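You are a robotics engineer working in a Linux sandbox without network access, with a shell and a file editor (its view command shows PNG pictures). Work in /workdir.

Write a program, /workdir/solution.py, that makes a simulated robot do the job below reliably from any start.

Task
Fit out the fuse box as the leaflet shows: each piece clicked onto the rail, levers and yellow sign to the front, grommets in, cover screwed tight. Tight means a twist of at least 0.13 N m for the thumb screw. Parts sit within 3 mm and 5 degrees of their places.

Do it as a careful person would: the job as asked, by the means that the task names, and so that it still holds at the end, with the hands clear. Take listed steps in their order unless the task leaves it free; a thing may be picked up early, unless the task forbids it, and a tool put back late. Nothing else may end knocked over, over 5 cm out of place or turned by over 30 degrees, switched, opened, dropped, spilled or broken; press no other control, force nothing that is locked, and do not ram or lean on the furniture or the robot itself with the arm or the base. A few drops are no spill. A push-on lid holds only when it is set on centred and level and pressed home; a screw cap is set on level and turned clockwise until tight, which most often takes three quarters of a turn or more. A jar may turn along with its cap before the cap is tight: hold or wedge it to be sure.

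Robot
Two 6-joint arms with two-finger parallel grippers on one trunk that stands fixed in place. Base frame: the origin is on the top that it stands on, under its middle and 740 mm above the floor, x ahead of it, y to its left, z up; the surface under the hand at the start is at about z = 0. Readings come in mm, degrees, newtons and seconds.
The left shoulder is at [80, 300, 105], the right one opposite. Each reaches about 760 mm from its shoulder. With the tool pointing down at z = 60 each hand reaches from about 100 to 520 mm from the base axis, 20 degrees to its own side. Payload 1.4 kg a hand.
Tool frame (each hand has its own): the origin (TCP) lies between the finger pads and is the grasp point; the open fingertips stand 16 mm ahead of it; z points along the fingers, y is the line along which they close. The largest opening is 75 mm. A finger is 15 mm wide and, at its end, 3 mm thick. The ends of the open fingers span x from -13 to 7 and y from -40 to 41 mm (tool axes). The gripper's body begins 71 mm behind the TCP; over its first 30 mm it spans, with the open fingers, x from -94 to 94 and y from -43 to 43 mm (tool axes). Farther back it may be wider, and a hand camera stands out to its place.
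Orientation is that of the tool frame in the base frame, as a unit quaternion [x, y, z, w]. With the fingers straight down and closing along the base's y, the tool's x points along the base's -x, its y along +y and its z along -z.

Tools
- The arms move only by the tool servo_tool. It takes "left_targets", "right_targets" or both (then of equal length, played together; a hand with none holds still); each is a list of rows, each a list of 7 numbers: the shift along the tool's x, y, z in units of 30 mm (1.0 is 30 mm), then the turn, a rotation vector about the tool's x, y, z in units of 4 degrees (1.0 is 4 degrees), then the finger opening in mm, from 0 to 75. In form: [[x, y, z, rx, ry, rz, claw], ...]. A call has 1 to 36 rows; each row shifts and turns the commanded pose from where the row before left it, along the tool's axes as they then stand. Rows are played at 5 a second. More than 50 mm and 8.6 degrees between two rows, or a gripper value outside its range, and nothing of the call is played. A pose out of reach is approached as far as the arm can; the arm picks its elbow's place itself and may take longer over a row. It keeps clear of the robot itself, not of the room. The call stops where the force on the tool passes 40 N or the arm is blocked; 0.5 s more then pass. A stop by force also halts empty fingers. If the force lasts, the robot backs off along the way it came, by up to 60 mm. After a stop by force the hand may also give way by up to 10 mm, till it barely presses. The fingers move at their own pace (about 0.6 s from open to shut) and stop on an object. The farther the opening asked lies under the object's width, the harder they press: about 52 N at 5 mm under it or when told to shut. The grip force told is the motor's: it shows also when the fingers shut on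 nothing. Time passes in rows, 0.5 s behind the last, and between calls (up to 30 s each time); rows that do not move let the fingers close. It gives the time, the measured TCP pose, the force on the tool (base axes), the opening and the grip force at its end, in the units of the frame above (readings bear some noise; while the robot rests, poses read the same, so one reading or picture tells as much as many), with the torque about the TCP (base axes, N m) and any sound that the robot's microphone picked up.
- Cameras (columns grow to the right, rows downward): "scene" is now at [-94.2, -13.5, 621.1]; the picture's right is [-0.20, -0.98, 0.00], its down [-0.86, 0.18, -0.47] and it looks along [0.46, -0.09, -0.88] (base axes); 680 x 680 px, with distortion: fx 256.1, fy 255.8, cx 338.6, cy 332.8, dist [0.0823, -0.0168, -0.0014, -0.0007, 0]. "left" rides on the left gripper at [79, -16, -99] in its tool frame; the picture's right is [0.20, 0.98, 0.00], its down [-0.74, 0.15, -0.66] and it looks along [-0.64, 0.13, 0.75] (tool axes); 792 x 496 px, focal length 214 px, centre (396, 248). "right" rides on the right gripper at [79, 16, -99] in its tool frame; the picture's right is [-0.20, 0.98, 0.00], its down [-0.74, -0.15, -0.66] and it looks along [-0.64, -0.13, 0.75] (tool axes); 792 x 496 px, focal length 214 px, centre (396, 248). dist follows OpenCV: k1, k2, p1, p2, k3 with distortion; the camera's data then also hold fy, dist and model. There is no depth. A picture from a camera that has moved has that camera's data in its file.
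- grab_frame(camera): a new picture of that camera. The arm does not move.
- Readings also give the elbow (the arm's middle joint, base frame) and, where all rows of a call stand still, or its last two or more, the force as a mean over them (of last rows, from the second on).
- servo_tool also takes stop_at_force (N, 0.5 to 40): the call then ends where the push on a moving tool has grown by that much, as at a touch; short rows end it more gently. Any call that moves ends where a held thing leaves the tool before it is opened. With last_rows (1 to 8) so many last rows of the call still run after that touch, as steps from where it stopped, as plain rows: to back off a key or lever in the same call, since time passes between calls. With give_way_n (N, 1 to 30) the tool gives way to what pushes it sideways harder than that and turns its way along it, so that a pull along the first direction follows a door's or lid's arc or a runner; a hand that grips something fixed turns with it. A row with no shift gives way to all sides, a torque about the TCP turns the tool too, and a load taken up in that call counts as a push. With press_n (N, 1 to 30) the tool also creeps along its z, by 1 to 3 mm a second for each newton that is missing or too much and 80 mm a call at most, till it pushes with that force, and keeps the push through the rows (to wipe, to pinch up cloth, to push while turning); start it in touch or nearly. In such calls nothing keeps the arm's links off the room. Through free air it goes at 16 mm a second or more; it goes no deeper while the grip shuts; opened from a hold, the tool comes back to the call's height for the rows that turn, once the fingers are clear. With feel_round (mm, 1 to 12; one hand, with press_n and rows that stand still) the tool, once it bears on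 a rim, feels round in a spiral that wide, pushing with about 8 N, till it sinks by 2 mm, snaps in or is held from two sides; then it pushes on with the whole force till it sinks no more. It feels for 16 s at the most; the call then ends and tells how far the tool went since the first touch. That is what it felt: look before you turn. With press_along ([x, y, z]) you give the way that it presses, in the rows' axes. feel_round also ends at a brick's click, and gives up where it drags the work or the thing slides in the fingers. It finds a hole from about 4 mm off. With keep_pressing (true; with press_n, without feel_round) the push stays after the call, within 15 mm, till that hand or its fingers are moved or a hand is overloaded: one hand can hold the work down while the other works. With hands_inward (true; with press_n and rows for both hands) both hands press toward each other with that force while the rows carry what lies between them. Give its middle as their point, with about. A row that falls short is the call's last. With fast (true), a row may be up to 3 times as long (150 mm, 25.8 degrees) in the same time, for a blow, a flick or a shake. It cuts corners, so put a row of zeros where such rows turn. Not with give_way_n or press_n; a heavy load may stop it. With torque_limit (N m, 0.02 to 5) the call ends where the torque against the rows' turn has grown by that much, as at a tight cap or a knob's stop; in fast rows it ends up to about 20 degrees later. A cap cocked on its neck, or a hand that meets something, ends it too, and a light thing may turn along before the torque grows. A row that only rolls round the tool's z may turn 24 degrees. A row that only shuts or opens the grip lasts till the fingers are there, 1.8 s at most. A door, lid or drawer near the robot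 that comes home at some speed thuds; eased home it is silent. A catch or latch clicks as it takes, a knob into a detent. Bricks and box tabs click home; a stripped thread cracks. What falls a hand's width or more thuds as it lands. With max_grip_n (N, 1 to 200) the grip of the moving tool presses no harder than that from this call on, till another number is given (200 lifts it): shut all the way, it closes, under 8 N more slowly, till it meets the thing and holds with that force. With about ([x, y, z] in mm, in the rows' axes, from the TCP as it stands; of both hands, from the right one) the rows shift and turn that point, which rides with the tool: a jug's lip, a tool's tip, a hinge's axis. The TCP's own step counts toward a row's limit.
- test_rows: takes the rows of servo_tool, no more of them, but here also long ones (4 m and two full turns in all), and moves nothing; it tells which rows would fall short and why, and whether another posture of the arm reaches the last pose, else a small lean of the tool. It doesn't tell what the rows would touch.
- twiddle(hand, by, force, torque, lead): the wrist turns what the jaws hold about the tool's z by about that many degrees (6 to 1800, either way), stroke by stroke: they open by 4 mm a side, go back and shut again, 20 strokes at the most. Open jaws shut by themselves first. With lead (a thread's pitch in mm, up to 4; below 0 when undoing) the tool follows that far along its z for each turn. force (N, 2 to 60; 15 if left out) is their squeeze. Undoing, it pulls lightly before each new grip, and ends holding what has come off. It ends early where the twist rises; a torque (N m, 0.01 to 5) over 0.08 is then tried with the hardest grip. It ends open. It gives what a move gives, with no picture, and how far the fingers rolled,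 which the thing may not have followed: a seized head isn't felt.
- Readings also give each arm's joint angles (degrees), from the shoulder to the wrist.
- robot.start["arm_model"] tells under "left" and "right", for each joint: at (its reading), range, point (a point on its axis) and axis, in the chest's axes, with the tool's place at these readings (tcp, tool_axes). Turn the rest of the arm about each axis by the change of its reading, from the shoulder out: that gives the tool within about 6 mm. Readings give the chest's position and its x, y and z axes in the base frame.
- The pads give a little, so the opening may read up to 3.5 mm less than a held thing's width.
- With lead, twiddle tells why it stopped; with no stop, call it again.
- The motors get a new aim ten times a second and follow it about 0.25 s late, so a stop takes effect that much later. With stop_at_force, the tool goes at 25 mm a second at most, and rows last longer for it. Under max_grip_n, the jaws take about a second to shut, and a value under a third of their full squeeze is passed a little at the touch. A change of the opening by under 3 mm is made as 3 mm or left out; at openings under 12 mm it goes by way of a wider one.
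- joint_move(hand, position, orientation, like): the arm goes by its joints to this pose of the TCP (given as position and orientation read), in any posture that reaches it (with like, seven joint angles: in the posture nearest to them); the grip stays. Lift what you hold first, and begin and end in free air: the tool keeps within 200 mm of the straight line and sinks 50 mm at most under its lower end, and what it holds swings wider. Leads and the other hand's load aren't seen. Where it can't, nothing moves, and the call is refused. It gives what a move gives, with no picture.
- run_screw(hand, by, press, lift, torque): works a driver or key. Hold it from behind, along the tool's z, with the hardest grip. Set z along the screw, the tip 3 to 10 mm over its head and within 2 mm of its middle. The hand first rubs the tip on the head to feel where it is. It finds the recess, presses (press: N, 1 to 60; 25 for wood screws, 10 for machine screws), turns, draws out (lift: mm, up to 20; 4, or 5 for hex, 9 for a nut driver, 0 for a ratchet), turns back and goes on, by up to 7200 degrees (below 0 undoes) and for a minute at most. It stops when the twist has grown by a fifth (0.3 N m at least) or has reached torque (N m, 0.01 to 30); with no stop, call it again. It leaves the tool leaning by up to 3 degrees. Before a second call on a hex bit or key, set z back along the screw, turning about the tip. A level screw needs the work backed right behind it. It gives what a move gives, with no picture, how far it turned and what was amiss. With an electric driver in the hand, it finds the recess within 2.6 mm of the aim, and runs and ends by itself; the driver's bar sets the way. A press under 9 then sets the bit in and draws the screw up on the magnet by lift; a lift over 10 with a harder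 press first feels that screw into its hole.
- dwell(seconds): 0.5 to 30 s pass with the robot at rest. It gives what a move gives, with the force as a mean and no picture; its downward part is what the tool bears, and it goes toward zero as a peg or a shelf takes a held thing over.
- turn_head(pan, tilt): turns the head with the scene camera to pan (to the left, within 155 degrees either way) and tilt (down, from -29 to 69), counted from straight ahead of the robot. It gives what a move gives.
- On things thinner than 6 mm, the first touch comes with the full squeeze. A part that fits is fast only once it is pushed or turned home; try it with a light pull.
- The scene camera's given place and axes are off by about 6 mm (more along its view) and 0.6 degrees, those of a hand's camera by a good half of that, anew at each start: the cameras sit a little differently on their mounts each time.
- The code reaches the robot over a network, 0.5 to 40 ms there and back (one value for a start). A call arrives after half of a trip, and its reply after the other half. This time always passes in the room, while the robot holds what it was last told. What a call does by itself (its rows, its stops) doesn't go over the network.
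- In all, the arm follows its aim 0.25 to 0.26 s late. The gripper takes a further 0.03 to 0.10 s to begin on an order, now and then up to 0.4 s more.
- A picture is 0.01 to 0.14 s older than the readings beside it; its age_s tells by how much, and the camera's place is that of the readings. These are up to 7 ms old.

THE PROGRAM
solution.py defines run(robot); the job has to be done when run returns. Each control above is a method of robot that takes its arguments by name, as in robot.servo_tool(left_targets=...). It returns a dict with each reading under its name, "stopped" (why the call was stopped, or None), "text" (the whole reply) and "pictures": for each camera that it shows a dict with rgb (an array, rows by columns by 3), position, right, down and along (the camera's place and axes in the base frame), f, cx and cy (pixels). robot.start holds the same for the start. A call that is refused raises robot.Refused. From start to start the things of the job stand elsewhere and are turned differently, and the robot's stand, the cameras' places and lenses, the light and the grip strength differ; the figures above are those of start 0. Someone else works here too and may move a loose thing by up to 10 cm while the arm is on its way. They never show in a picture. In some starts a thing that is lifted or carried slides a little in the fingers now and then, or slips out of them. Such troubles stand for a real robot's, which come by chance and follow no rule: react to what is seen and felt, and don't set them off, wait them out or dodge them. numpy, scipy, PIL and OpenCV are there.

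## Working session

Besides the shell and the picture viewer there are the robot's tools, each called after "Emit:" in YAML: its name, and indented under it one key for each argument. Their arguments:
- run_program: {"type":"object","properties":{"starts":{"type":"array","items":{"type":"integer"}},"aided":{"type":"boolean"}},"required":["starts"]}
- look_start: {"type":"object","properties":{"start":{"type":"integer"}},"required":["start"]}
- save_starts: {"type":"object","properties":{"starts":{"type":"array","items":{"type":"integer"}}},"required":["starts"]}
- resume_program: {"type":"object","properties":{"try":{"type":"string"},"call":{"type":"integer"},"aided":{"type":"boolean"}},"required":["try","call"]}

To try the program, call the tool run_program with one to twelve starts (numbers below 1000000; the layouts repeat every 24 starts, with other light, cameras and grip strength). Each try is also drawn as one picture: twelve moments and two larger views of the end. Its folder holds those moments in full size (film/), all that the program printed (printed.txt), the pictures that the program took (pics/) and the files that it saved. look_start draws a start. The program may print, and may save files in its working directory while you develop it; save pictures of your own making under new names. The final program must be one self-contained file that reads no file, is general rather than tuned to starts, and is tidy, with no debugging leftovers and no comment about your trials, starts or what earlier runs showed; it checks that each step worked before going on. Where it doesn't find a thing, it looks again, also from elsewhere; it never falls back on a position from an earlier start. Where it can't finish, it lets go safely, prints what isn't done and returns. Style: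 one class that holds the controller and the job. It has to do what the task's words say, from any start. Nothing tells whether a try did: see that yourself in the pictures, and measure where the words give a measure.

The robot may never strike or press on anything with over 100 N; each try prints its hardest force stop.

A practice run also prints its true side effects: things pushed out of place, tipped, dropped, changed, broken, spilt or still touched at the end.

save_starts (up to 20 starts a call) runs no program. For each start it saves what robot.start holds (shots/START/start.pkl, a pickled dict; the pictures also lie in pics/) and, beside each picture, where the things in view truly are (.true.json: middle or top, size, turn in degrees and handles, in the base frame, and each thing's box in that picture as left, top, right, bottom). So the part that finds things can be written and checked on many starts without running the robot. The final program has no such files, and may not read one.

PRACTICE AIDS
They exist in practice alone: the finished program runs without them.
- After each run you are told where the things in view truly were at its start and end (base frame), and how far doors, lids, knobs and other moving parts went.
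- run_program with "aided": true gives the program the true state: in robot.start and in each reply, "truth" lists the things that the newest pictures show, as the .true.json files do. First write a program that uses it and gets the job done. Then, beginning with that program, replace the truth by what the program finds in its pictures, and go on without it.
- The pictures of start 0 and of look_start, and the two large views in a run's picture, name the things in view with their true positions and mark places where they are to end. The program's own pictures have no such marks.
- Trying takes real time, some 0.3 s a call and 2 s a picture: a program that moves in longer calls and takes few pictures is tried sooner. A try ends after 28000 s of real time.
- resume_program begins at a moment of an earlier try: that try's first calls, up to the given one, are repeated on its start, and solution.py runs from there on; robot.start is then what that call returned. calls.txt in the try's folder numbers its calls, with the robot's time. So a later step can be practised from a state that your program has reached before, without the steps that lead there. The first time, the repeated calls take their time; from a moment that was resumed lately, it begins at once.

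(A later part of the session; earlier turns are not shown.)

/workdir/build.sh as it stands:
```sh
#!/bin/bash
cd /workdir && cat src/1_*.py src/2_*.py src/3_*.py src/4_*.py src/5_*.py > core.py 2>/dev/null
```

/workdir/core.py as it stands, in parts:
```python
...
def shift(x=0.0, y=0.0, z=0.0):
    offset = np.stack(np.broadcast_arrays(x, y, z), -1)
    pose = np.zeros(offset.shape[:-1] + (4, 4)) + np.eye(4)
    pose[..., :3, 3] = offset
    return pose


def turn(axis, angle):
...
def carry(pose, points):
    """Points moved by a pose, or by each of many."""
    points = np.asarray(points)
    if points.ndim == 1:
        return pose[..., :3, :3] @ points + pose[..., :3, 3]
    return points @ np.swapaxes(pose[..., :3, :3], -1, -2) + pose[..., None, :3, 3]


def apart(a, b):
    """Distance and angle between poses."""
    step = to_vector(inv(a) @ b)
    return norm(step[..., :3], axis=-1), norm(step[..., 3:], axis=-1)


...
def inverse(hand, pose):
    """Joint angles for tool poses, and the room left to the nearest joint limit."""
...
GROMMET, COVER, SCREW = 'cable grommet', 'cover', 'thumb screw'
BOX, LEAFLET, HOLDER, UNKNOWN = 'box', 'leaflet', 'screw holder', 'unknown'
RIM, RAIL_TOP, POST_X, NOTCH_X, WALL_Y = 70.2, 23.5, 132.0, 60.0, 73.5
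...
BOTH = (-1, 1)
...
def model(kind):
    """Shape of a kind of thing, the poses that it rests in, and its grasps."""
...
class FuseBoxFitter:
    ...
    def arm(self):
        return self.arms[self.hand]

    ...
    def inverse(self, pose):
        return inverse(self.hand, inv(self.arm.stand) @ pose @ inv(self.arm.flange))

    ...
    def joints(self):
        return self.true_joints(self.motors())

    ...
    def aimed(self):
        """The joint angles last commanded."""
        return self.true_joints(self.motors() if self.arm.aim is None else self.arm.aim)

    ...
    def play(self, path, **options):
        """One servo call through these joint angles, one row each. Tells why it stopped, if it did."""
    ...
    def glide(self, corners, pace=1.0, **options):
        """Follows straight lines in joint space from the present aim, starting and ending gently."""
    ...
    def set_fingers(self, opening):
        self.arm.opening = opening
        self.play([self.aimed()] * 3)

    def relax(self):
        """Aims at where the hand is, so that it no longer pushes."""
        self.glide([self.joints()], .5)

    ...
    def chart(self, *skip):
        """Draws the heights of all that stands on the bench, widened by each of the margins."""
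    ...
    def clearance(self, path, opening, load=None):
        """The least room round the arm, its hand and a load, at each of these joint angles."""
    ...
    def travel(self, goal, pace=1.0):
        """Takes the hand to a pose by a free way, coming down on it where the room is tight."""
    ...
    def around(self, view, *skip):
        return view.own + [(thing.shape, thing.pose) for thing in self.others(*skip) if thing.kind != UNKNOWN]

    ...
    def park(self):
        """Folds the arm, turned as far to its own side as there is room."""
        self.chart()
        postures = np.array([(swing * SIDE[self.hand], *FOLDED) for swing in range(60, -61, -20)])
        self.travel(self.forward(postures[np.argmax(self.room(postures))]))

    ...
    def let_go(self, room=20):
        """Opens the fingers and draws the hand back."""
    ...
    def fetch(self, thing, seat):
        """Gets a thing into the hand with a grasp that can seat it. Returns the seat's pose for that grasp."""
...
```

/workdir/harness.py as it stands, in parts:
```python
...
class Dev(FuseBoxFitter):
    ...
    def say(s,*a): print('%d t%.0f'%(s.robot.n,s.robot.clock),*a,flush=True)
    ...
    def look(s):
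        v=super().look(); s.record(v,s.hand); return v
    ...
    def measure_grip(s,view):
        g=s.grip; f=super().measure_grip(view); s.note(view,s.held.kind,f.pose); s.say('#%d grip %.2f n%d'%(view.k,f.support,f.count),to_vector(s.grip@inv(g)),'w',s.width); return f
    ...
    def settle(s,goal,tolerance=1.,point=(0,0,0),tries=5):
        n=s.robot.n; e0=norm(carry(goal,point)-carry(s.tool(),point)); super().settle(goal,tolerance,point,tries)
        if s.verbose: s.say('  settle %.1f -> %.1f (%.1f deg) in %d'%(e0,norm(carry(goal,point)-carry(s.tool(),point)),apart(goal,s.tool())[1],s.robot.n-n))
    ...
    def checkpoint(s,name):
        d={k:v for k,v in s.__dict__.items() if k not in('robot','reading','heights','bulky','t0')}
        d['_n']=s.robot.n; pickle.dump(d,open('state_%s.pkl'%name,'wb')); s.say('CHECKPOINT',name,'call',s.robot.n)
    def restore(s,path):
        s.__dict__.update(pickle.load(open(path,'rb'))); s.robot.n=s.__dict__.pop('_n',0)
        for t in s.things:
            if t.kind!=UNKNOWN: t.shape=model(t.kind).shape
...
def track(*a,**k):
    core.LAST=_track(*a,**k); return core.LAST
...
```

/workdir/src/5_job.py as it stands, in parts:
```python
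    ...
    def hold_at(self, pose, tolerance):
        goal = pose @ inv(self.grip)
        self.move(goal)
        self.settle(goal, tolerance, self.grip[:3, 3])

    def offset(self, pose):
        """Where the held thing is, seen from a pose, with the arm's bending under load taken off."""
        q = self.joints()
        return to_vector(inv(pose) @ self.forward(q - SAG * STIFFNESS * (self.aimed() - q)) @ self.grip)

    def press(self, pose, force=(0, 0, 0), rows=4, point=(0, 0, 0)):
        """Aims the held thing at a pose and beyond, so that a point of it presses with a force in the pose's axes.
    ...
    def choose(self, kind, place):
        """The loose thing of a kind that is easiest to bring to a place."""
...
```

```bash
cd /workdir && cat src/5_job.py harness.py; cat solution.py; cat ov.py
```

```text
    # ------------------------------------------------------------ fitting

    def survey_seat(self):
        """Measures the held thing and the box in one picture. Returns the box's pose as seen from here."""
        view = self.look()
        self.measure_grip(view)
        found = self.sight_box(view)
        return found.pose if found.support > .3 else self.box.pose

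    def hold_at(self, pose, tolerance):
        goal = pose @ inv(self.grip)
        self.move(goal)
        self.settle(goal, tolerance, self.grip[:3, 3])

    def offset(self, pose):
        """Where the held thing is, seen from a pose, with the arm's bending under load taken off."""
        q = self.joints()
        return to_vector(inv(pose) @ self.forward(q - SAG * STIFFNESS * (self.aimed() - q)) @ self.grip)

    def press(self, pose, force=(0, 0, 0), rows=4, point=(0, 0, 0)):
        """Aims the held thing at a pose and beyond, so that a point of it presses with a force in the pose's axes.

        Tells whether it was heard to click.
        """
        q = self.inverse(pose @ inv(self.grip))[0]
        aim = q + joint_torques(self.links(q), carry(pose, point), pose[:3, :3] @ force) * (1 / STIFFNESS + SAG)
        rows = max(rows, int(max(apart(*self.forward([self.aimed(), aim])) / np.array([25, 5]))) + 1)
        self.play(np.linspace(self.aimed(), aim, rows + 1)[1:])
        return 'snap' in self.reading['text'] or 'click' in self.reading['text']

    def clip_on(self, thing, place):
        """Hooks a piece's front foot on the rail, against its neighbour or the end stop, and presses it home."""
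        seat = self.fetch(thing, place)
        self.travel(self.box.pose @ shift(-9, 0, 22) @ seat @ inv(self.grip), .7)
        tilt, beside = about((0, 18, 0), turn(X, 3.5)), 10 if thing.kind == ORDER[0] else 20
        for _ in range(4):
            home = self.survey_seat() @ place
            turned = inv(place) @ seat
            self.grip = self.grip @ inv(turned)
            seat = place
            self.press(home @ shift(-4, -3, beside) @ tilt); self.trace('beside', home)
            self.press(home @ shift(0, -3, beside) @ tilt, (1.5, 0, 0)); self.trace('against', home)
            self.press(home @ shift(0, -3, 4) @ tilt, (1.5, 0, -2)); self.trace('touch', home)
            self.press(home @ shift(0, 0, 2) @ tilt, (1.5, 3, -2)); self.trace('hook', home)
            self.press(home @ shift(0, 0, 1), (1, 2, -4)); self.trace('level', home)
            clicked = self.offset(home)[Z] < 4 and any(self.press(home, (.5, 0, -force)) for force in (12, 24, 32, 39, 46, 52))
            self.trace('pressed', home)
            self.press(home); self.trace('relaxed', home)
            if clicked:
                self.let_go(12)
                thing.pose, thing.seated = self.box.pose @ place, True
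                return
            self.press(home @ shift(-2, 0, 24))
        raise RuntimeError('the %s does not click in' % thing.kind)

    def slot_in(self, thing, place):
        """Dips a corner of a grommet into its notch, slides it up to the notch's side and pushes it down."""
        seat = self.fetch(thing, place)
        tilts = [turn(Y, 13 * way) for way in BOTH]
        k = np.argmax([self.inverse(self.box.pose @ seat @ shift(z=34) @ tilt @ inv(self.grip))[1] for tilt in tilts])
        way, tilt = BOTH[k], tilts[k]
        self.travel(self.box.pose @ seat @ shift(-4 * way, 0, 42) @ tilt @ inv(self.grip), .7)
        for attempt in range(5):
            home = self.survey_seat() @ seat
            aside = way * (5 + attempt)
            self.hold_at(home @ shift(-4 * way, 0, 35) @ tilt, .8); self.trace('over', home)
            self.press(home @ shift(-4 * way, 0, 23) @ tilt); self.trace('dip', home)
            if self.offset(home)[Z] < 26:
                self.press(home @ shift(z=23.5) @ tilt, (aside, 0, 0)); self.trace('hook', home)
                self.press(home @ shift(z=22) @ turn(Y, 3 * way), (aside, 0, -2)); self.trace('level', home)
                self.press(home @ shift(z=14), (aside / 2, 0, -3)); self.trace('half', home)
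                if self.offset(home)[Z] < 20:
                    for force in (5, 15, 28):
                        self.press(home, (0, 0, -force)); self.trace('press', home)
                    self.press(home); self.trace('relaxed', home)
                    self.let_go(12)
                    thing.pose, thing.seated = self.box.pose @ seat, True
                    return
            self.press(home @ shift(-4 * way, 0, 42) @ tilt)
        raise RuntimeError('the grommet does not go into its notch')

    def put_on(self, thing, place):
        """Dips the front right corner of the cover's window beside the pieces, slides it up to them and lowers it."""
        self.fetch(thing, place)
        tilt = about((-100, 23, 0), turn(X, 4) @ turn(Y, 1))
        self.travel(self.box.pose @ place @ shift(3, -3, 36) @ inv(self.grip), .6)
        self.mark('cover')
        for _ in range(5):
            home = self.survey_seat() @ place
            self.hold_at(home @ shift(3, -3, 25) @ tilt, 1.2); self.trace('over', home)
            self.press(home @ shift(3, -3, 12) @ tilt, (0, 0, -1.5)); self.trace('touch', home)
            self.press(home @ shift(z=10) @ tilt, (-3, 3, -1.5)); self.trace('hook', home)
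            self.press(home @ shift(z=5), (-1.5, 1.5, -3)); self.trace('level', home)
            self.press(home, (0, 0, -5)); self.trace('down', home)
            self.press(home); self.trace('relaxed', home)
            if self.offset(home)[Z] < 3:
                self.let_go(12)
                thing.pose, thing.seated = self.box.pose @ place, True
                return
            self.press(home @ shift(z=32))
        raise RuntimeError('the cover does not go on')

    # ------------------------------------------------------------ the whole job

    def choose(self, kind, place):
        """The loose thing of a kind that is easiest to bring to a place."""
        if not self.loose(kind):
            points = self.bench_points(30, 10)
            self.survey(points, 1.0 * (norm(points - BASE[self.hand], axis=1) < 800), kind)
        things = self.loose(kind)
        if not things:
            raise RuntimeError('no %s is to be seen' % kind)
        return min(things, key=lambda thing: self.plan(thing, self.box.pose @ place).cost) if things[1:] else things[0]

    def recover(self, thing):
        """Frees the hand and looks for a thing round where it was last known to be."""
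        if self.held:
            thing.pose = self.tool() @ self.grip
            if self.width > 5:
                self.chart()
                places = self.free_places(thing, 600)
                slack = self.inverse(places @ inv(self.grip))[1]
                self.set_down(places[np.argmin(norm(places[:, :2, 3] - thing.pose[:2, 3], axis=1) + 9999 * (slack < 4))])
                return
        self.held, self.things = None, self.others(thing)
        self.set_fingers(min(75, round(self.width) + 20))
        points = self.bench_points(30, 10)
        self.survey(points, 1.0 * (norm((points - thing.pose[:3, 3])[:, :2], axis=1) < 150), thing.kind)

    def steps(self):
        """The leaflet's steps: kind of thing, its place in the box, and how it is fitted."""
        widths = np.array([18 * (1 + (kind in WIDE)) for kind in ORDER])
        return ([(GROMMET, shift(NOTCH_X * side, WALL_Y, NOTCH_Z), self.slot_in) for side in BOTH]
                + [(kind, shift(x, 0, FOOT), self.clip_on) for kind, x in zip(ORDER, 99 - widths.cumsum() + widths / 2)]
                + [(COVER, shift(z=RIM), self.put_on)])

    def do_step(self, kind, place, fit_in):
        for attempt in range(6):
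            thing = None
            try:
                thing = self.choose(kind, place)
                return fit_in(thing, place)
            except RuntimeError as trouble:
                print('%s: %s' % (kind, trouble))
                if thing:
                    self.recover(thing)
        raise RuntimeError('the %s could not be fitted' % kind)

    def trace(self, tag, home):
        pass

    def mark(self, name):
        pass
import os
os.environ['OPENBLAS_NUM_THREADS']='1'
import sys,time,pickle,re,json,glob,traceback
import core
from core import *
cv2.setNumThreads(1)
np.set_printoptions(precision=1,suppress=True,linewidth=220)
KIND={'isolator':ORDER[0],'trip switch':ORDER[1],'cooker trip':ORDER[2],'ring trip':ORDER[3],'heater trip':ORDER[4],'shed trip':ORDER[5],'lighting trip':ORDER[6],'blanking piece':ORDER[8],'cable grommet':GROMMET,'fuse box cover':COVER,'thumb screw':SCREW,'leaflet':LEAFLET}
def true_pose(t):
    k=KIND[t['name']]; m=model(k); mid=m.shape.middle
    if k==LEAFLET: return shift(*t['centre'][:2])@turn(Z,t['yaw'])
    R=turn(Z,t['yaw'])
    if t['tilt']>45: R=R@turn(Y,90)@turn(Z,180) if k in CAPS else R@turn(Y,90)
    return shift(*t['centre'])@R@shift(*-mid)
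def fmt(M):
    return '%s ypr%s'%(M[:3,3],Rotation.from_matrix(M[:3,:3]).as_euler('ZYX',degrees=True) if abs(M[2,0])<.8 else np.array([np.degrees(np.arctan2(M[1,2],M[0,2])),M[2,0]*90]))
class Spy:
    """counts calls, prints sounds and stops"""
    def __init__(s,robot): s.r=robot; s.start=robot.start; s.Refused=robot.Refused; s.n=0; s.pics=0; s.truth=None; s.clock=robot.start['clock']
    def __getattr__(s,name):
        f=getattr(s.r,name)
        def g(**kw):
            r=f(**kw); s.n+=1; s.clock=r.get('clock',s.clock)
            if name=='grab_frame': s.truth=r.get('truth'); s.pics+=1
            for l in r['text'].split('\n'):
                if re.search('sound|heard|microph|fell short|falls short',l) and 'none' not in l: print('   [%d] %s'%(s.n,l[:300]))
            if r.get('stopped'): print('   [%d] STOP %s'%(s.n,r['stopped'][:300]))
            return r
        return g
class Dev(FuseBoxFitter):
    def __init__(s,robot):
        spy=Spy(robot)
        if 'left' not in spy.start.get('pictures',{}) or 'right' not in spy.start.get('pictures',{}):
            spy.start=dict(spy.start,pictures=pickle.load(open('/workdir/shots/0/start.pkl','rb'))['pictures'])
        super().__init__(spy); s.t0=time.time(); s.k=0; os.makedirs('log',exist_ok=True)
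    def say(s,*a): print('%d t%.0f'%(s.robot.n,s.robot.clock),*a,flush=True)
    def record(s,view,cam):
        view.k=s.k=s.k+1
        cv2.imwrite('log/%03d.png'%view.k,(view.image[:,:,::-1]*255).round().astype('u1'))
        view.meta=dict(motors=getattr(view,'motors',None),mount=s.arm.mount,zero=s.arm.zero,cam=cam,pose=view.pose,focal=view.focal,centre=view.centre,tool=getattr(view,'tool',None),width=s.width,hand=s.hand,truth=s.robot.truth,call=s.robot.n,reading={k:v for k,v in s.reading.items() if k not in('pictures','text','truth')},arms={h:(a.stand,a.zero) for h,a in s.arms.items()},
            things=[(t.kind,t.pose,t.seated) for t in s.things if t.kind!=UNKNOWN],held=s.held and s.held.kind,fits=[])
        s.dump(view)
    def dump(s,view): pickle.dump(view.meta,open('log/%03d.pkl'%view.k,'wb'))
    def note(s,view,kind,pose): view.meta['fits'].append((kind,pose)); s.dump(view)
    def look(s):
        v=super().look(); s.record(v,s.hand); return v
    def look_round(s):
        V=super().look_round()
        for v in V: s.record(v,'scene')
        return V
    def identify(s,view,place):
        f=super().identify(view,place)
        s.say('#%d id'%view.k,place.mean(0)[:2],len(place),'->',f and f.kind,'|',' '.join('%s %.2f/%d/%.2f/%.1f'%(t.kind[:4],t.support,t.count,t.alike,t.share) for t in s.trials if t.support>.35))
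        if f: s.note(view,f.kind,f.pose)
        return f
    def audit(s,n):
        seen={}
        for c in ('scene','left','right'):
            for t in json.load(open('/workdir/shots/%d/pics/000_%s.true.json'%(n%24,c)))['things']: seen[tuple(t['centre'])]=t
        for t in s.things:
            T=[x for x in seen.values() if KIND[x['name']]==t.kind]
            if T:
                c=carry(t.pose,t.shape.middle); x=min(T,key=lambda x:norm(x['centre']-c)); print('  map %-8s err %s %s | y%d t%d f%.1f'%(t.kind[:8],c-x['centre'],fmt(t.pose).split('ypr')[1],x['yaw'],x['tilt'],t.facing))
            else: print('  map',t.kind,carry(t.pose,t.shape.middle))
        print('  missing',s.missing(),'bench',to_vector(s.bench.pose)[5],s.bench.reach,len(s.walls))
    def truly(s,thing):
        c=carry(thing.pose,thing.shape.middle); T=[t for t in s.robot.truth or [] if KIND[t['name']]==thing.kind]
        if not T: return ''
        t=min(T,key=lambda t:norm(t['centre']-c)); return 'TRUE %s y%d t%d err %s'%(t['centre'],t['yaw'],t['tilt'],c-t['centre'])
    def sight_box(s,view,*a):
        f=super().sight_box(view,*a); s.note(view,BOX,f.pose); s.say('#%d box %.2f n%d'%(view.k,f.support,f.count),to_vector(inv(s.box.pose)@f.pose)); return f
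    def refresh(s,view,thing,*a):
        p=thing.pose; ok=super().refresh(view,thing,*a); s.note(view,thing.kind,thing.pose)
        s.say('#%d see'%view.k,thing.kind,ok,'%.2f'%core.LAST.support,'moved',to_vector(inv(p)@thing.pose),'facing %.1f'%thing.facing,s.truly(thing)); return ok
    def measure_grip(s,view):
        g=s.grip; f=super().measure_grip(view); s.note(view,s.held.kind,f.pose); s.say('#%d grip %.2f n%d'%(view.k,f.support,f.count),to_vector(s.grip@inv(g)),'w',s.width); return f
    def plan(s,thing,*a):
        t=time.time(); p=super().plan(thing,*a); s.say('plan',thing.kind,p.hand,'cost %.1f'%p.cost,'lean',p.grasp.lean,'w',p.grasp.width,'final' if p.final else fmt(p.target),'%.1fs'%(time.time()-t)); return p
    def state(s,tag,box=None,seat=None):
        r=s.reading; h=s.hand; e=''
        if s.held: e=s.offset((s.box.pose if box is None else box)@(np.eye(4) if seat is None else seat))
        s.say(tag,e,'lag',(s.forward(s.aimed())-s.tool())[:3,3],'F',r[h+'_ft_force'],'w',s.width)
    def settle(s,goal,tolerance=1.,point=(0,0,0),tries=5):
        n=s.robot.n; e0=norm(carry(goal,point)-carry(s.tool(),point)); super().settle(goal,tolerance,point,tries)
        if s.verbose: s.say('  settle %.1f -> %.1f (%.1f deg) in %d'%(e0,norm(carry(goal,point)-carry(s.tool(),point)),apart(goal,s.tool())[1],s.robot.n-n))
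    verbose=False
    def trace(s,tag,home):
        if tag=='stand': t=s.trials[0]; s.say('  stand %.2f/%d/%.2f'%(t.support,t.count,t.alike))
        else: s.state(tag,home)
    def mark(s,name): s.checkpoint(name)
    def first(s,kind): return [t for t in s.things if t.kind==kind and not t.seated][0]
    def checkpoint(s,name):
        d={k:v for k,v in s.__dict__.items() if k not in('robot','reading','heights','bulky','t0')}
        d['_n']=s.robot.n; pickle.dump(d,open('state_%s.pkl'%name,'wb')); s.say('CHECKPOINT',name,'call',s.robot.n)
    def restore(s,path):
        s.__dict__.update(pickle.load(open(path,'rb'))); s.robot.n=s.__dict__.pop('_n',0)
        for t in s.things:
            if t.kind!=UNKNOWN: t.shape=model(t.kind).shape
    def cheat(s,start,box):
        """coarse map from the saved truth"""
        seen={}
        for c in ('scene','left','right'):
            for t in json.load(open('/workdir/shots/%d/pics/000_%s.true.json'%(start%24,c)))['things']: seen[tuple(t['centre'])]=t
        s.box=s.add(BOX,box)
        for t in seen.values(): s.add(KIND[t['name']],true_pose(t))
        s.add(HOLDER,box@shift(440,-60))
        s.bench=Record(pose=np.eye(4),reach=np.array([700,1100,100,400])); s.surveying=False
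_track=core.track
def track(*a,**k):
    core.LAST=_track(*a,**k); return core.LAST
core.track=track
import sys
sys.path.insert(0,'/workdir')
from harness import *
def run(robot):
    s=Dev(robot); s.restore('/workdir/runs/027_start1/state_side.pkl')
    def tr(tag):
        v=s.look(); T=[t for t in s.robot.truth if t['name'] in('thumb screw',) and t['centre'][2]>40]
        s.say(tag,[(t['centre'],t['yaw'],t['tilt']) for t in T],s.reading['left_ft_force'],s.offset(home)); return v
    try:
        place=shift(POST_X,0,RIM-7)
        home=s.box.pose@shift(.7,.6,-.5)@place@turn(Z,10)@shift(0,-1.5)
        s.press(home@shift(z=5.5),(0,0,-3)); tr('in')
        for a in (0,-10,-25,-50):
            s.press(home@shift(z=5.5)@turn(Z,a),(0,0,-4)); tr('turned %d'%a)
            s.press(home@shift(z=6)@turn(Z,a),(0,0,1.5)); tr('pull')
            s.press(home@shift(z=6)@turn(Z,a),(0,0,3)); tr('pull')
            s.press(home@shift(z=5.5)@turn(Z,a),(0,0,-4)); tr('back')
    except Exception: traceback.print_exc(file=sys.stdout)
"""overlay viewer: ov.py RUN[:start] k,k,k [crop|auto] """
import sys,pickle,glob
from core import *
from mont import mont
def folder(run):
    a=str(run).split(':'); return glob.glob('/workdir/runs/%03d_*%s'%(int(a[0]),'start'+a[1] if len(a)>1 else ''))[0]
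def load(run,k):
    f=folder(run); m=pickle.load(open(f+'/log/%03d.pkl'%k,'rb')); im=cv2.imread(f+'/log/%03d.png'%k)[:,:,::-1].astype('f4')/255
    v=Record(image=np.ascontiguousarray(im),pose=m['pose'],focal=m['focal'],centre=m['centre'],size=np.array(im.shape[1::-1]),valid=cv2.erode(im.any(2).astype('u1'),np.ones((11,11),'u1'))>0,slopes={},tool=m['tool'],meta=m,k=k)
    v.own=[(gripper(m['hand'],round(m['width'])),m['tool'])] if m['tool'] is not None else []
    if 'reading' in m:
        f=object.__new__(FuseBoxFitter); f.reading=m['reading']; f.arms={h:Record(stand=a,zero=z) for h,(a,z) in m['arms'].items()}
        v.own=v.own+f.robot_bodies(m['cam'])
    return v
def bodies(v,skip=None):
    T=list(v.meta['things'])
    if skip is not None:
        c=[i for i,t in enumerate(T) if t[0]==skip[0]]
        if c: T.pop(min(c,key=lambda i:norm(T[i][1][:3,3]-skip[1][:3,3])))
    return v.own+[(model(k).shape,p) for k,p,_ in T]
def draw(v,fits=None,crop=None,size=(860,540),gamma=.75,label=''):
    fits=v.meta['fits'] if fits is None else fits; P=[]
    for k,p in fits:
        e=outline(v,model(k).shape,p,bodies(v,(k,p)))
        if len(e.points):
            o,w=probe(v,e,2); P.append((e.pixels,(w>.3)&(abs(o)<.8),k))
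    if crop=='auto' and P:
        u=min(P,key=lambda p:model(p[2]).shape.radius)[0]; c=(u.min(0)+u.max(0))/2; h=np.maximum((u.max(0)-u.min(0))/2+25,(64,40)); crop=(*np.maximum(c-h,0).astype(int),*np.minimum(c+h,v.size).astype(int))
    elif crop in(None,'auto'): crop=(0,0,*v.size)
    x0,y0,x1,y1=crop; s=min(size[0]/(x1-x0),size[1]/(y1-y0))
    z=(np.clip(cv2.resize(v.image[y0:y1,x0:x1,::-1],None,fx=s,fy=s,interpolation=cv2.INTER_CUBIC),0,1)**gamma*255).astype('u1')
    for u,g,_ in P:
        for p,ok in zip(u,g): cv2.circle(z,tuple((((p-(x0,y0)+.5)*s-.5)*16).astype(int).tolist()),14,(0,255,0) if ok else (0,0,255),-1,cv2.LINE_AA,4)
    cv2.putText(z,'%d %s'%(v.k,label),(3,16),0,.6,(0,255,255),2); return z
if __name__=='__main__':
    ks=[int(k) for k in sys.argv[2].split(',')]; crop=sys.argv[3] if len(sys.argv)>3 else None
    if crop and ',' in crop: crop=tuple(map(int,crop.split(',')))
    cols=2 if len(ks)<5 else 3
    mont([draw(load(sys.argv[1],k),crop=crop,size=(800,500) if cols==2 else (560,350),fits=[] if len(sys.argv)>4 else None) for k in ks],'v/a.png',min(cols,len(ks)))
```

```bash
cd /workdir && ls runs/029_start1 runs/030_start1 runs/027_start1; for r in 027 029 030; do echo == $r; cat runs/${r}_start1/solution.py 2>/dev/null; done
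```

```text
runs/027_start1:
calls.txt
film
film.png
log
pics
printed.txt
solution.py
state_side.pkl

runs/029_start1:
calls.txt
film
film.png
log
pics
printed.txt
solution.py
state_k0.pkl
state_k1.pkl
state_k10.pkl
state_k11.pkl
state_k12.pkl
state_k13.pkl
state_k2.pkl
state_k3.pkl
state_k4.pkl
state_k5.pkl
state_k6.pkl
state_k7.pkl
state_k8.pkl
state_k9.pkl

runs/030_start1:
calls.txt
film
film.png
log
pics
printed.txt
solution.py
state_firm.pkl
== 027
import sys
sys.path.insert(0,'/workdir')
from harness import *
def run(robot):
    s=Dev(robot); s.restore('/workdir/runs/026_start1/state_turned.pkl')
    def tr(tag):
        v=s.look(); T=[t for t in s.robot.truth if t['name'] in('thumb screw','fuse box cover') and t['centre'][2]>40]
        s.say(tag,[(t['centre'],t['yaw'],t['tilt']) for t in T],'T',s.reading['left_wrist_torque']); return v
    try:
        place=shift(POST_X,0,RIM-7)
        home=s.box.pose@shift(.7,.6,-.5)@place@turn(Z,10)
        s.state('start',home)
        for f in (0,1,2,3,4):
            e=s.offset(home)
            s.press(home@shift(z=6),(*(f*unit(np.array([.5,-.85]))),-3)); s.state('side %d'%f,home); tr('')
        s.checkpoint('side')
        for a in (-30,-60,-90):
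            s.press(home@shift(z=6)@turn(Z,a),(0,0,-5)); s.state('turn',home); tr('turn')
    except Exception: traceback.print_exc(file=sys.stdout)
== 029
import sys
sys.path.insert(0,'/workdir')
from harness import *
def run(robot):
    s=Dev(robot); s.restore('/workdir/runs/027_start1/state_side.pkl')
    def tr(tag):
        v=s.look(); T=[t for t in s.robot.truth if t['name'] in('thumb screw',) and t['centre'][2]>40]
        s.say(tag,[(t['centre'],t['yaw'],t['tilt']) for t in T],'T',s.reading['left_wrist_torque'],'lag6 %.1f'%(s.aimed()-s.joints())[5],'w',s.width,s.reading['left_gripper_force'],s.offset(home)); return v
    try:
        place=shift(POST_X,0,RIM-7)
        home=s.box.pose@shift(.7,.6,-.5)@place@turn(Z,10)@shift(0,-1.0)
        s.press(home@shift(z=5.5),(0,0,-2))
        grasp=[g for g in model(SCREW).grasps if g.lean==0][0]
        s.set_fingers(34); thing=s.held; s.held=None; s.grip=inv(grasp.pose)
        thing.pose=home; thing.seated=True; s.chart(thing)
        yaws=np.arange(0,720,5); q,slack=s.inverse(home@shift(z=3)@turn(Z,-yaws)@grasp.pose)
        good=(slack>6)&(s.clearance(q,34)>3)
        runs=np.split(np.arange(len(yaws)),np.nonzero(~good)[0]); k=max(runs,key=len)[1:]
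        print('run',yaws[k[[0,-1]]],q[k[0]],q[k[-1]])
        arc=q[k]
        i=np.argmin(abs(arc-s.joints()).max(1)); s.glide(arc[i::-1])
        for n in range(14):
            s.arm.opening=0; s.play([s.aimed()]*5,max_grip_n=10)
            arcp=np.array([a+joint_torques(s.links(a),home[:3,3],np.array([0,0,-3.]))/STIFFNESS for a in arc])
            try: s.glide(arcp,torque_limit=.15)
            except RuntimeError as e: s.say('stop',e)
            tr('stroke %d'%n)
            s.checkpoint('k%d'%n)
            if s.reading['stopped'] or not s.arm.exact: break
            s.set_fingers(34); s.glide(arc[::-1])
    except Exception: traceback.print_exc(file=sys.stdout)
== 030
import sys
sys.path.insert(0,'/workdir')
from harness import *
def run(robot):
    s=Dev(robot); s.restore('/workdir/runs/029_start1/state_k9.pkl')
    np.set_printoptions(precision=2)
    def tr(tag):
        v=s.look(); T=[t for t in s.robot.truth if t['name'] in('thumb screw',) and t['centre'][2]>40]
        s.say(tag,[t['yaw'] for t in T],'T',s.reading['left_wrist_torque'][2],'F',s.reading['left_ft_force'],'lag',(s.aimed()-s.joints())[[0,5]],s.reading['left_gripper_force'],s.offset(home)[[0,1,5]]); return v
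    try:
        place=shift(POST_X,0,RIM-7)
        home=s.box.pose@shift(.7,.6,-.5)@place@turn(Z,10)@shift(0,-1.0)
        grasp=[g for g in model(SCREW).grasps if g.lean==0][0]
        yaws=np.arange(180,421,2); arc,slack=s.inverse(home@shift(z=1)@turn(Z,-yaws)@grasp.pose)
        s.set_fingers(34); s.glide(arc[:30:-1]); s.glide(arc[31:40],.3); tr('free')
        s.arm.opening=0; s.play([s.aimed()]*5,max_grip_n=200); tr('shut')
        s.checkpoint('firm')
        for k in range(40,70):
            s.play([arc[k]]); tr('a%d'%(yaws[k]-yaws[39]))
    except Exception: traceback.print_exc(file=sys.stdout)
```

```bash
cd /workdir && cat runs/029_start1/printed.txt | cut -c1-220 | tail -50; cat runs/030_start1/printed.txt | cut -c1-220 | tail -50
```

```text
run [180 420] [-11.2 -10.  120.2  70.    0.2 111.7] [ -28.6   -9.4  119.6   70.    -0.3 -110.9]
644 t1108 stroke 0 [([285.0, 218.0, 83.0], -79.0, 0)] T [0.0, 0.08, 0.04] lag6 -1.3 w 18.4 12.3 [ -1.7   0.    1.6  -0.3   1.2 -59.4]
644 t1108 CHECKPOINT k0 call 644
651 t1131 stroke 1 [([285.0, 218.0, 82.0], 44.0, 0)] T [-0.05, 0.01, 0.07] lag6 -1.2 w 18.4 9.2 [ -1.8   0.6   0.9  -0.2   1.1 -59.3]
651 t1131 CHECKPOINT k1 call 651
658 t1155 stroke 2 [([285.0, 218.0, 82.0], 165.0, 0)] T [-0.08, 0.0, 0.04] lag6 -1.0 w 18.0 13.6 [ -1.6   0.2   1.8  -0.2   0.9 -59.4]
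658 t1155 CHECKPOINT k2 call 658
665 t1178 stroke 3 [([285.0, 218.0, 81.0], -74.0, 0)] T [0.01, 0.07, 0.01] lag6 -1.2 w 18.4 11.9 [ -1.1   0.2   1.5  -0.2   1.3 -59.6]
665 t1178 CHECKPOINT k3 call 665
672 t1200 stroke 4 [([285.0, 218.0, 81.0], 49.0, 0)] T [-0.04, -0.04, 0.01] lag6 -1.1 w 18.4 9.7 [ -1.7   0.1   1.2  -0.5   1.  -59.4]
672 t1200 CHECKPOINT k4 call 672
679 t1223 stroke 5 [([285.0, 218.0, 80.0], 173.0, 0)] T [-0.08, -0.14, 0.07] lag6 -1.3 w 18.4 11.3 [ -1.4   0.1   2.4  -0.5   1.  -59.3]
679 t1223 CHECKPOINT k5 call 679
686 t1245 stroke 6 [([285.0, 218.0, 80.0], -65.0, 0)] T [-0.02, -0.04, 0.09] lag6 -1.2 w 18.2 10.4 [ -1.2  -0.7   1.9  -0.6   0.6 -59.2]
686 t1245 CHECKPOINT k6 call 686
693 t1268 stroke 7 [([285.0, 218.0, 79.0], 56.0, 0)] T [0.0, 0.09, 0.06] lag6 -1.0 w 18.0 10.2 [ -0.9  -0.3   2.5   0.    0.6 -59.4]
693 t1268 CHECKPOINT k7 call 693
700 t1291 stroke 8 [([285.0, 218.0, 79.0], 177.0, 0)] T [-0.11, -0.01, -0.01] lag6 -1.3 w 18.0 11.0 [ -1.   -0.8   2.9  -0.5   0.5 -59. ]
700 t1291 CHECKPOINT k8 call 700
707 t1316 stroke 9 [([285.0, 218.0, 79.0], 156.0, 0)] T [-0.08, -0.06, 0.14] lag6 -1.2 w 18.0 10.8 [ -0.2  -2.4   1.9  -0.7  -0.1 -59. ]
707 t1316 CHECKPOINT k9 call 707
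714 t1342 stroke 10 [([285.0, 218.0, 79.0], 152.0, 0)] T [0.01, 0.09, 0.16] lag6 -1.4 w 18.0 10.6 [  0.2  -2.5   2.   -0.5  -0.1 -58.9]
714 t1342 CHECKPOINT k10 call 714
721 t1367 stroke 11 [([285.0, 218.0, 79.0], 149.0, 0)] T [0.03, -0.02, 0.11] lag6 -1.0 w 18.0 10.1 [  0.4  -3.4   1.5  -1.2  -0.5 -59. ]
721 t1367 CHECKPOINT k11 call 721
728 t1392 stroke 12 [([285.0, 218.0, 79.0], 146.0, 0)] T [-0.01, 0.04, 0.08] lag6 -1.5 w 18.0 10.3 [  0.7  -3.2   1.7  -1.   -0.6 -58.5]
728 t1392 CHECKPOINT k12 call 728
735 t1416 stroke 13 [([285.0, 218.0, 79.0], 143.0, 0)] T [-0.06, -0.05, 0.14] lag6 -1.1 w 18.0 11.0 [  0.5  -3.2   2.   -0.9  -0.7 -58.8]
735 t1416 CHECKPOINT k13 call 735
711 t1326 free [156.0] T 0.01 F [-1.3, 1.2, 0.2] lag [-0.14 -0.42] 0.1 [ -2.41  -0.63 102.56]
713 t1328 shut [156.0] T 0.04 F [-0.1, 1.1, 0.0] lag [-0.15 -0.28] 56.4 [  0.92   0.81 102.43]
713 t1328 CHECKPOINT firm call 713
715 t1329 a2 [156.0] T 0.1 F [-1.3, 1.0, -1.1] lag [-0.24 -1.62] 56.1 [  0.89   0.38 101.85]
717 t1329 a4 [154.0] T 0.15 F [-0.9, 0.6, -0.5] lag [-0.17 -1.84] 56.0 [  0.76   0.25 100.01]
719 t1330 a6 [153.0] T 0.16 F [-0.1, 0.6, 0.0] lag [-0.24 -2.01] 56.0 [ 1.04  0.38 98.25]
721 t1331 a8 [151.0] T 0.19 F [-1.2, 0.2, 0.2] lag [-0.27 -1.79] 56.3 [ 1.33  0.29 96.06]
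723 t1332 a10 [149.0] T 0.28 F [-0.5, 1.3, 2.0] lag [-0.22 -2.1 ] 56.1 [ 1.02  0.61 94.33]
725 t1333 a12 [147.0] T 0.2 F [-2.1, 0.1, 0.2] lag [-0.28 -2.09] 55.8 [ 1.36  0.18 92.37]
727 t1334 a14 [146.0] T 0.23 F [-2.2, 0.3, -0.7] lag [-0.25 -2.28] 56.0 [ 1.08  0.48 90.53]
729 t1334 a16 [144.0] T 0.24 F [-0.3, 0.5, -0.4] lag [-0.27 -2.54] 56.0 [ 1.21  0.6  88.81]
731 t1335 a18 [143.0] T 0.29 F [-0.7, 0.1, 0.3] lag [-0.28 -2.35] 56.0 [ 1.49  0.58 86.63]
733 t1336 a20 [141.0] T 0.26 F [-0.3, 1.5, 0.9] lag [-0.17 -2.51] 55.5 [ 1.49  0.7  84.68]
735 t1337 a22 [140.0] T 0.27 F [-2.0, 0.4, -0.4] lag [-0.12 -2.5 ] 56.1 [ 1.27  0.55 82.62]
737 t1338 a24 [139.0] T 0.38 F [4.4, 0.0, 1.8] lag [-0.11 -2.56] 55.7 [ 1.48  0.5  80.67]
739 t1338 a26 [137.0] T 0.35 F [-3.3, 3.0, -0.4] lag [-0.15 -2.81] 55.8 [ 1.3  -0.04 78.95]
741 t1339 a28 [136.0] T 0.24 F [-0.3, 2.4, 0.1] lag [-0.22 -2.78] 56.4 [ 1.33 -0.14 77.  ]
743 t1340 a30 [135.0] T 0.28 F [-0.7, 0.6, 1.2] lag [-0.11 -3.05] 56.3 [ 1.47  0.27 75.16]
745 t1341 a32 [134.0] T 0.27 F [-2.5, 2.8, -0.2] lag [-0.21 -2.77] 56.1 [ 1.26 -0.12 72.98]
747 t1342 a34 [133.0] T 0.33 F [-0.4, -0.8, 0.5] lag [-0.15 -2.75] 55.8 [ 1.46 -0.17 70.91]
749 t1342 a36 [132.0] T 0.28 F [-0.8, 1.2, 0.0] lag [ 0.02 -2.85] 55.4 [ 1.29  0.3  68.83]
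751 t1343 a38 [131.0] T 0.28 F [-1.2, 0.6, 0.4] lag [ 0.04 -2.68] 56.4 [ 1.36  0.15 66.64]
753 t1344 a40 [130.0] T 0.24 F [-1.0, -0.3, 1.5] lag [-0.01 -2.53] 56.4 [ 1.52  0.3  64.55]
755 t1345 a42 [130.0] T 0.22 F [-1.6, -0.3, -0.3] lag [-0.02 -2.68] 55.8 [ 1.62  0.37 62.7 ]
757 t1346 a44 [129.0] T 0.23 F [-1.4, 0.2, 0.0] lag [-0.15 -2.1 ] 56.3 [ 2.1   0.68 60.25]
759 t1346 a46 [129.0] T 0.23 F [0.1, 0.2, 2.2] lag [-0.02 -2.37] 55.8 [ 2.07  1.02 58.39]
761 t1347 a48 [128.0] T 0.21 F [-0.2, 0.3, -0.1] lag [-0.08 -2.55] 55.5 [ 2.29  0.94 56.63]
763 t1348 a50 [127.0] T 0.23 F [1.4, 0.7, 1.7] lag [ 0.11 -2.6 ] 56.7 [ 2.44  1.55 54.49]
765 t1349 a52 [127.0] T 0.23 F [-0.8, -0.1, 1.0] lag [-0.09 -2.65] 55.5 [ 2.92  1.15 52.74]
767 t1350 a54 [126.0] T 0.24 F [-1.4, 0.4, -0.3] lag [-0.06 -2.65] 56.3 [ 3.12  1.27 50.71]
769 t1350 a56 [125.0] T 0.34 F [-0.2, -1.9, 1.3] lag [-0.13 -2.81] 55.3 [ 3.41  1.26 48.93]
771 t1351 a58 [124.0] T 0.32 F [0.6, -0.8, 2.1] lag [-0.04 -2.72] 55.9 [ 3.21  1.25 46.76]
773 t1352 a60 [123.0] T 0.31 F [1.1, -0.7, 1.6] lag [ 0.1  -2.94] 55.9 [ 3.13  1.61 44.84]
```

```bash
cd /workdir && cat runs/031_start1/printed.txt | cut -c1-200 | head -12; cat runs/026_start1/solution.py; cat runs/026_start1/printed.txt | cut -c1-200 | head -40
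```

```text
639 t1087 in [([285.0, 218.0, 83.0], 157.0, 0)] [0.2, -0.8, 5.6] [0.7 0.1 5.6 0.2 0.5 0.1]
641 t1088 turned 0 [([285.0, 218.0, 83.0], 157.0, 0)] [1.9, -0.7, 6.5] [ 0.9 -0.3  5.5  0.1  0.6  0. ]
643 t1090 pull [([285.0, 218.0, 83.0], 157.0, 0)] [5.2, -0.8, 1.7] [ 1.3 -0.1  5.7  0.3  0.5  0. ]
645 t1091 pull [([285.0, 218.0, 83.0], 157.0, 0)] [0.7, -0.7, -2.5] [ 1.  -0.2  5.6  0.2  0.4  0. ]
647 t1093 back [([285.0, 218.0, 83.0], 157.0, 0)] [2.2, 0.1, 5.9] [ 1.1 -0.3  5.9  0.3  0.4 -0. ]
649 t1094 turned -10 [([285.0, 218.0, 83.0], 148.0, 0)] [-0.2, -1.0, 4.1] [ 0.7 -0.5  5.7 -0.1  0.4 -9. ]
651 t1096 pull [([285.0, 218.0, 83.0], 148.0, 0)] [0.3, 0.9, -1.1] [  1.   -0.7   5.9   0.1   0.3 -10. ]
653 t1097 pull [([285.0, 218.0, 83.0], 148.0, 0)] [1.1, 0.9, -2.5] [ 0.7 -0.5  5.8  0.1  0.3 -9.9]
655 t1098 back [([285.0, 218.0, 83.0], 148.0, 0)] [2.3, -1.1, 5.2] [  0.9  -0.6   5.8   0.1   0.4 -10. ]
657 t1100 turned -25 [([285.0, 218.0, 83.0], 134.0, 0)] [0.9, -0.4, 5.3] [  0.6  -0.8   5.7   0.1   0.3 -24.2]
659 t1101 pull [([285.0, 218.0, 83.0], 133.0, 0)] [1.1, -0.9, 0.7] [  0.6  -0.2   6.    0.2   0.4 -24.7]
661 t1102 pull [([285.0, 218.0, 83.0], 133.0, 0)] [-1.0, 0.5, -4.5] [  0.7  -0.7   6.    0.1   0.4 -24.9]
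import sys
sys.path.insert(0,'/workdir')
from harness import *
def run(robot):
    s=Dev(robot); s.restore('/workdir/runs/024_start1/state_s11.pkl')
    s.things=[t for t in s.things if t.kind!=UNKNOWN]
    def tr(tag):
        v=s.look(); T=[t for t in s.robot.truth if t['name'] in('thumb screw','fuse box cover') and t['centre'][2]>40]
        s.say(tag,[(t['centre'],t['yaw'],t['tilt']) for t in T],'T',s.reading['left_wrist_torque']); return v
    try:
        place=shift(POST_X,0,RIM-7)
        thing=s.choose(SCREW,place); seat=s.fetch(thing,place)
        s.say('seat',to_vector(seat))
        s.travel(s.box.pose@seat@shift(z=24)@inv(s.grip),.7)
        s.checkpoint('over')
        v=s.look(); s.measure_grip(v); b=s.sight_box(v)
        cover=[t for t in s.things if t.kind==COVER][0]
        f=track(v,cover.shape,cover.pose,s.around(v,cover),(2,2,1,.3,.3,.5),cover.pose); s.note(v,COVER,f.pose)
        s.say('cover',f.support,f.count,to_vector(inv(cover.pose)@f.pose))
        home=f.pose@shift(z=-RIM)@seat
        tilt=about((-2.4,0,0),turn(Y,-10)); tilt=shift(2.4-.9,0,0)@tilt
        s.hold_at(home@shift(z=14)@tilt,.6); s.state('over',home); tr('over')
        s.press(home@shift(z=9)@tilt,(0,0,-1.5)); s.state('touch',home); tr('touch')
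        s.press(home@shift(z=7),(0,0,-2)); s.state('level',home); tr('level')
        s.press(home@shift(z=5),(0,0,-5)); s.state('press',home); tr('press')
        s.checkpoint('in')
        for a in (20,40,60,80):
            s.press(home@shift(z=5)@turn(Z,-a),(0,0,-5)); s.state('turn',home); tr('turn')
        s.checkpoint('turned')
    except Exception: traceback.print_exc(file=sys.stdout)
598 t1047 plan thumb screw left cost 5.5 lean 0 w 18.6 final 0.1s
598 t1047 plan thumb screw left cost 5.8 lean 0 w 18.6 final 0.1s
598 t1047 plan thumb screw left cost 5.5 lean 0 w 18.6 final 0.1s
600 t1052 #99 see thumb screw True 0.66 moved [-2.2  1.   0.2  0.   0.   0.2] facing 0.0 TRUE [220.0, -63.0, 19.0] y-90 t0 err [ 5.3  5.2 -0.3]
604 t1057 seat [132.    0.   63.2   0.    0.   90. ]
605 t1061 CHECKPOINT over call 605
606 t1061 #100 grip 0.71 n51 [ 0.1  0.1 -3.2  0.   0.5  0. ] w 17.6
606 t1061 #100 box 0.71 n93 [ 0.7  0.6 -0.5 -0.   0.4  0.1]
606 t1061 cover 0.8220934131738767 272.1129197605532 [-0.3  1.8 -0.4 -0.2 -0.1  0.1]
612 t1068 over [ 0.6  0.4 13.9  0.2 -9.6 -0.1] lag [2.2 0.9 1.5] F [-0.6, -0.1, -1.4] w 17.6
613 t1068 over [([286.0, 351.0, 80.0], -90.0, 0), ([284.0, 220.0, 91.0], -123.0, 9)] T [0.0, -0.04, -0.01]
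614 t1069 touch [  1.5  -0.6  11.9   0.5 -10.1  -0.4] lag [ 0.2  1.4 -4.3] F [1.5, 0.3, 5.4] w 17.6
615 t1069 touch [([286.0, 351.0, 80.0], -90.0, 0), ([285.0, 220.0, 89.0], -123.0, 10)] T [-0.03, -0.03, 0.01]
616 t1070 level [ 1.4 -0.3 12.1  0.8 -1.4 -0.3] lag [-0.4  1.6 -7.3] F [-3.4, 1.2, 4.1] w 17.6
617 t1070 level [([286.0, 351.0, 80.0], -90.0, 0), ([288.0, 220.0, 90.0], -124.0, 1)] T [0.03, -0.05, -0.03]
618 t1072 press [ 1.3  0.1 12.   0.6 -1.3 -0.2] lag [ -0.    1.5 -12.9] F [0.1, -0.5, 11.2] w 17.6
619 t1072 press [([286.0, 351.0, 80.0], -90.0, 0), ([288.0, 219.0, 89.0], -124.0, 1)] T [0.01, -0.11, 0.01]
619 t1072 CHECKPOINT in call 619
620 t1073 turn [  0.6  -0.5  12.2   0.3  -1.3 -19.4] lag [  0.6   0.7 -13. ] F [0.1, 0.9, 9.6] w 17.6
621 t1073 turn [([286.0, 351.0, 80.0], -90.0, 0), ([288.0, 220.0, 90.0], -142.0, 1)] T [-0.02, -0.1, 0.06]
622 t1075 turn [ -1.2  -1.    7.8   0.5  -0.1 -39.1] lag [ 1.5  0.6 -8.9] F [-0.1, 0.3, 7.1] w 17.6
623 t1075 turn [([286.0, 351.0, 80.0], -90.0, 0), ([286.0, 220.0, 86.0], -162.0, 0)] T [0.01, -0.01, 0.06]
624 t1076 turn [ -1.3  -0.6   7.7   0.4   0.  -59.3] lag [ 0.5 -0.4 -9. ] F [1.9, -0.1, 7.7] w 17.6
625 t1076 turn [([286.0, 351.0, 80.0], -90.0, 0), ([286.0, 220.0, 86.0], 178.0, 0)] T [-0.07, 0.05, 0.13]
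626 t1078 turn [ -1.4  -0.1   7.7   0.4   0.3 -79.2] lag [-0.8 -1.  -9.2] F [1.3, 0.4, 8.2] w 17.6
627 t1078 turn [([286.0, 351.0, 80.0], -90.0, 0), ([287.0, 220.0, 86.0], 158.0, 1)] T [-0.02, -0.06, 0.04]
627 t1078 CHECKPOINT turned call 627
```

```bash
cd /workdir && cp -r src src_bak2 && python - <<'E'
import re
p='src/5_job.py'; s=open(p).read()
new='''    def stand_in(self, thing, place):
        """Rocks a screw's tip into the cover's hole and stirs it until the post's thread holds it against a pull."""
        seat = self.fetch(thing, place)
        cover = next(other for other in self.things if other.kind == COVER)
        self.travel(self.box.pose @ seat @ shift(z=24) @ inv(self.grip), .7)
        for attempt, heading in enumerate((0, 180, 90, 270, 0, 180)):
            view = self.look()
            self.measure_grip(view)
            found = track(view, cover.shape, cover.pose, self.around(view, cover), (2, 2, 1, .3, .3, .5), cover.pose)
            home = (found.pose if found.support > .4 else cover.pose) @ shift(z=-RIM) @ seat
            way = turn(Z, heading)
            tilt = way @ turn(Y, 10) @ inv(way)
            if self.inverse(home @ shift(z=15) @ tilt @ inv(self.grip))[1] < 1:
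                continue
            aside = shift(*carry(way, (-1.5, 0, 0)))
            self.hold_at(home @ aside @ shift(z=15) @ tilt, .7); self.trace('over', home)
            self.press(home @ aside @ shift(z=9) @ tilt, (0, 0, -1)); self.trace('touch', home)
            self.press(home @ shift(z=9) @ tilt, carry(way, (3, 0, -1.5))); self.trace('hook', home)
            self.press(home @ shift(z=7), carry(way, (2, 0, -2.5))); self.trace('level', home)
            if self.offset(home)[Z] < 10 + attempt / 2:
                for angle in (-45, 135, 45, 225, -90, 90, 0, 180):
                    self.press(home @ shift(z=5), carry(inv(seat[:3, :3]) @ turn(Z, angle)[:3, :3], (4, 0, -2)) if 0 else
                               seat[:3, :3].T @ carry(turn(Z, angle), (4, 0, -2))); self.trace('stir', home)
                self.press(home @ shift(z=5), (0, 0, -5)); self.trace('down', home)
                low = self.offset(home)[Z]
                self.press(home @ shift(z=low + 3), (0, 0, 3.5)); self.trace('pull', home)
                if self.offset(home)[Z] < low + 2:
                    self.press(home @ shift(z=low))
                    self.let_go(14)
                    thing.pose, thing.seated = self.box.pose @ seat @ shift(z=4), True
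                    return
            self.press(home @ shift(z=24))
        raise RuntimeError('the screw does not find its thread')

    def tighten(self, place):
        """Turns a screw clockwise, stroke by stroke, until it resists with more than the twist asked for."""
        screw = min(self.things, key=lambda thing: apart(thing.pose, self.box.pose @ place)[0])
        self.chart(screw)
        poses = self.box.pose @ place @ shift(z=2.5) @ turn(Z, -np.arange(0, 720, 3)) @ model(SCREW).grasps[0].pose
        q, slack = self.inverse(poses)
        good = (slack > 6) & (self.clearance(q, 36) > 3)
        arc = max(np.split(np.arange(len(q)), np.nonzero(~good)[0]), key=len)[1:]
        self.say('arc', len(arc) * 3)
        if len(arc) < 20:
            raise RuntimeError('no room to turn the screw')
        back, forth = q[arc], self.inverse(shift(z=-2) @ poses[arc])[0]
        self.arm.opening = 36
        self.travel(poses[arc[0]])
        firm = False
        for _ in range(1100 // len(arc) + 4):
            self.settle(poses[arc[0]], 1.5, tries=2)
            self.set_fingers(0)
            if not 14 < self.width < 21:
                raise RuntimeError('the fingers miss the screw')
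            if firm:
                twists = []
                for angles in forth[1:5]:
                    self.play([angles])
                    twists.append(self.reading[self.hand + '_wrist_torque'][Z])
                self.say('twists', twists, 'lag', (self.aimed() - self.joints())[5])
                firm = np.mean(twists[1:]) > .2
                if firm:
                    self.relax()
                    self.set_fingers(36)
                    screw.pose = self.box.pose @ place
                    return
            try:
                self.glide(forth[np.argmin(abs(forth - self.aimed()).max(1)):], torque_limit=.14)
            except RuntimeError:
                firm = True
            self.trace('stroke', self.box.pose @ place)
            self.set_fingers(36)
            self.glide(back[np.argmin(abs(back - self.aimed()).max(1))::-1])
        raise RuntimeError('the screw does not get tight')

    # ------------------------------------------------------------ the whole job
'''
s=s.replace("    # ------------------------------------------------------------ the whole job\n",new)
open(p,'w').write(s)
E
./build.sh && cat > solution.py <<'E'
import sys
sys.path.insert(0,'/workdir')
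from harness import *
class T(Dev):
    def trace(s,tag,home):
        e=''
        if tag in('over','level','down','stroke','pull'):
            s.look(); e=[(t['centre'],t['yaw'],t['tilt']) for t in s.robot.truth if t['name']=='thumb screw' and t['centre'][2]>40]
        s.say(tag,s.offset(home)[:3] if s.held else '',e,'F',s.reading['left_ft_force'],s.reading['left_wrist_torque'][2])
def run(robot):
    s=T(robot); s.restore('/workdir/runs/024_start1/state_s11.pkl')
    s.things=[t for t in s.things if t.kind!=UNKNOWN]
    try:
        P=[shift(POST_X*k,0,RIM-7) for k in BOTH]
        for place in P: s.stand_in(s.choose(SCREW,place),place)
        s.checkpoint('stood')
        for place in P: s.tighten(place)
        s.park()
    except Exception: traceback.print_exc(file=sys.stdout)
E
```

```text
(no output)
```

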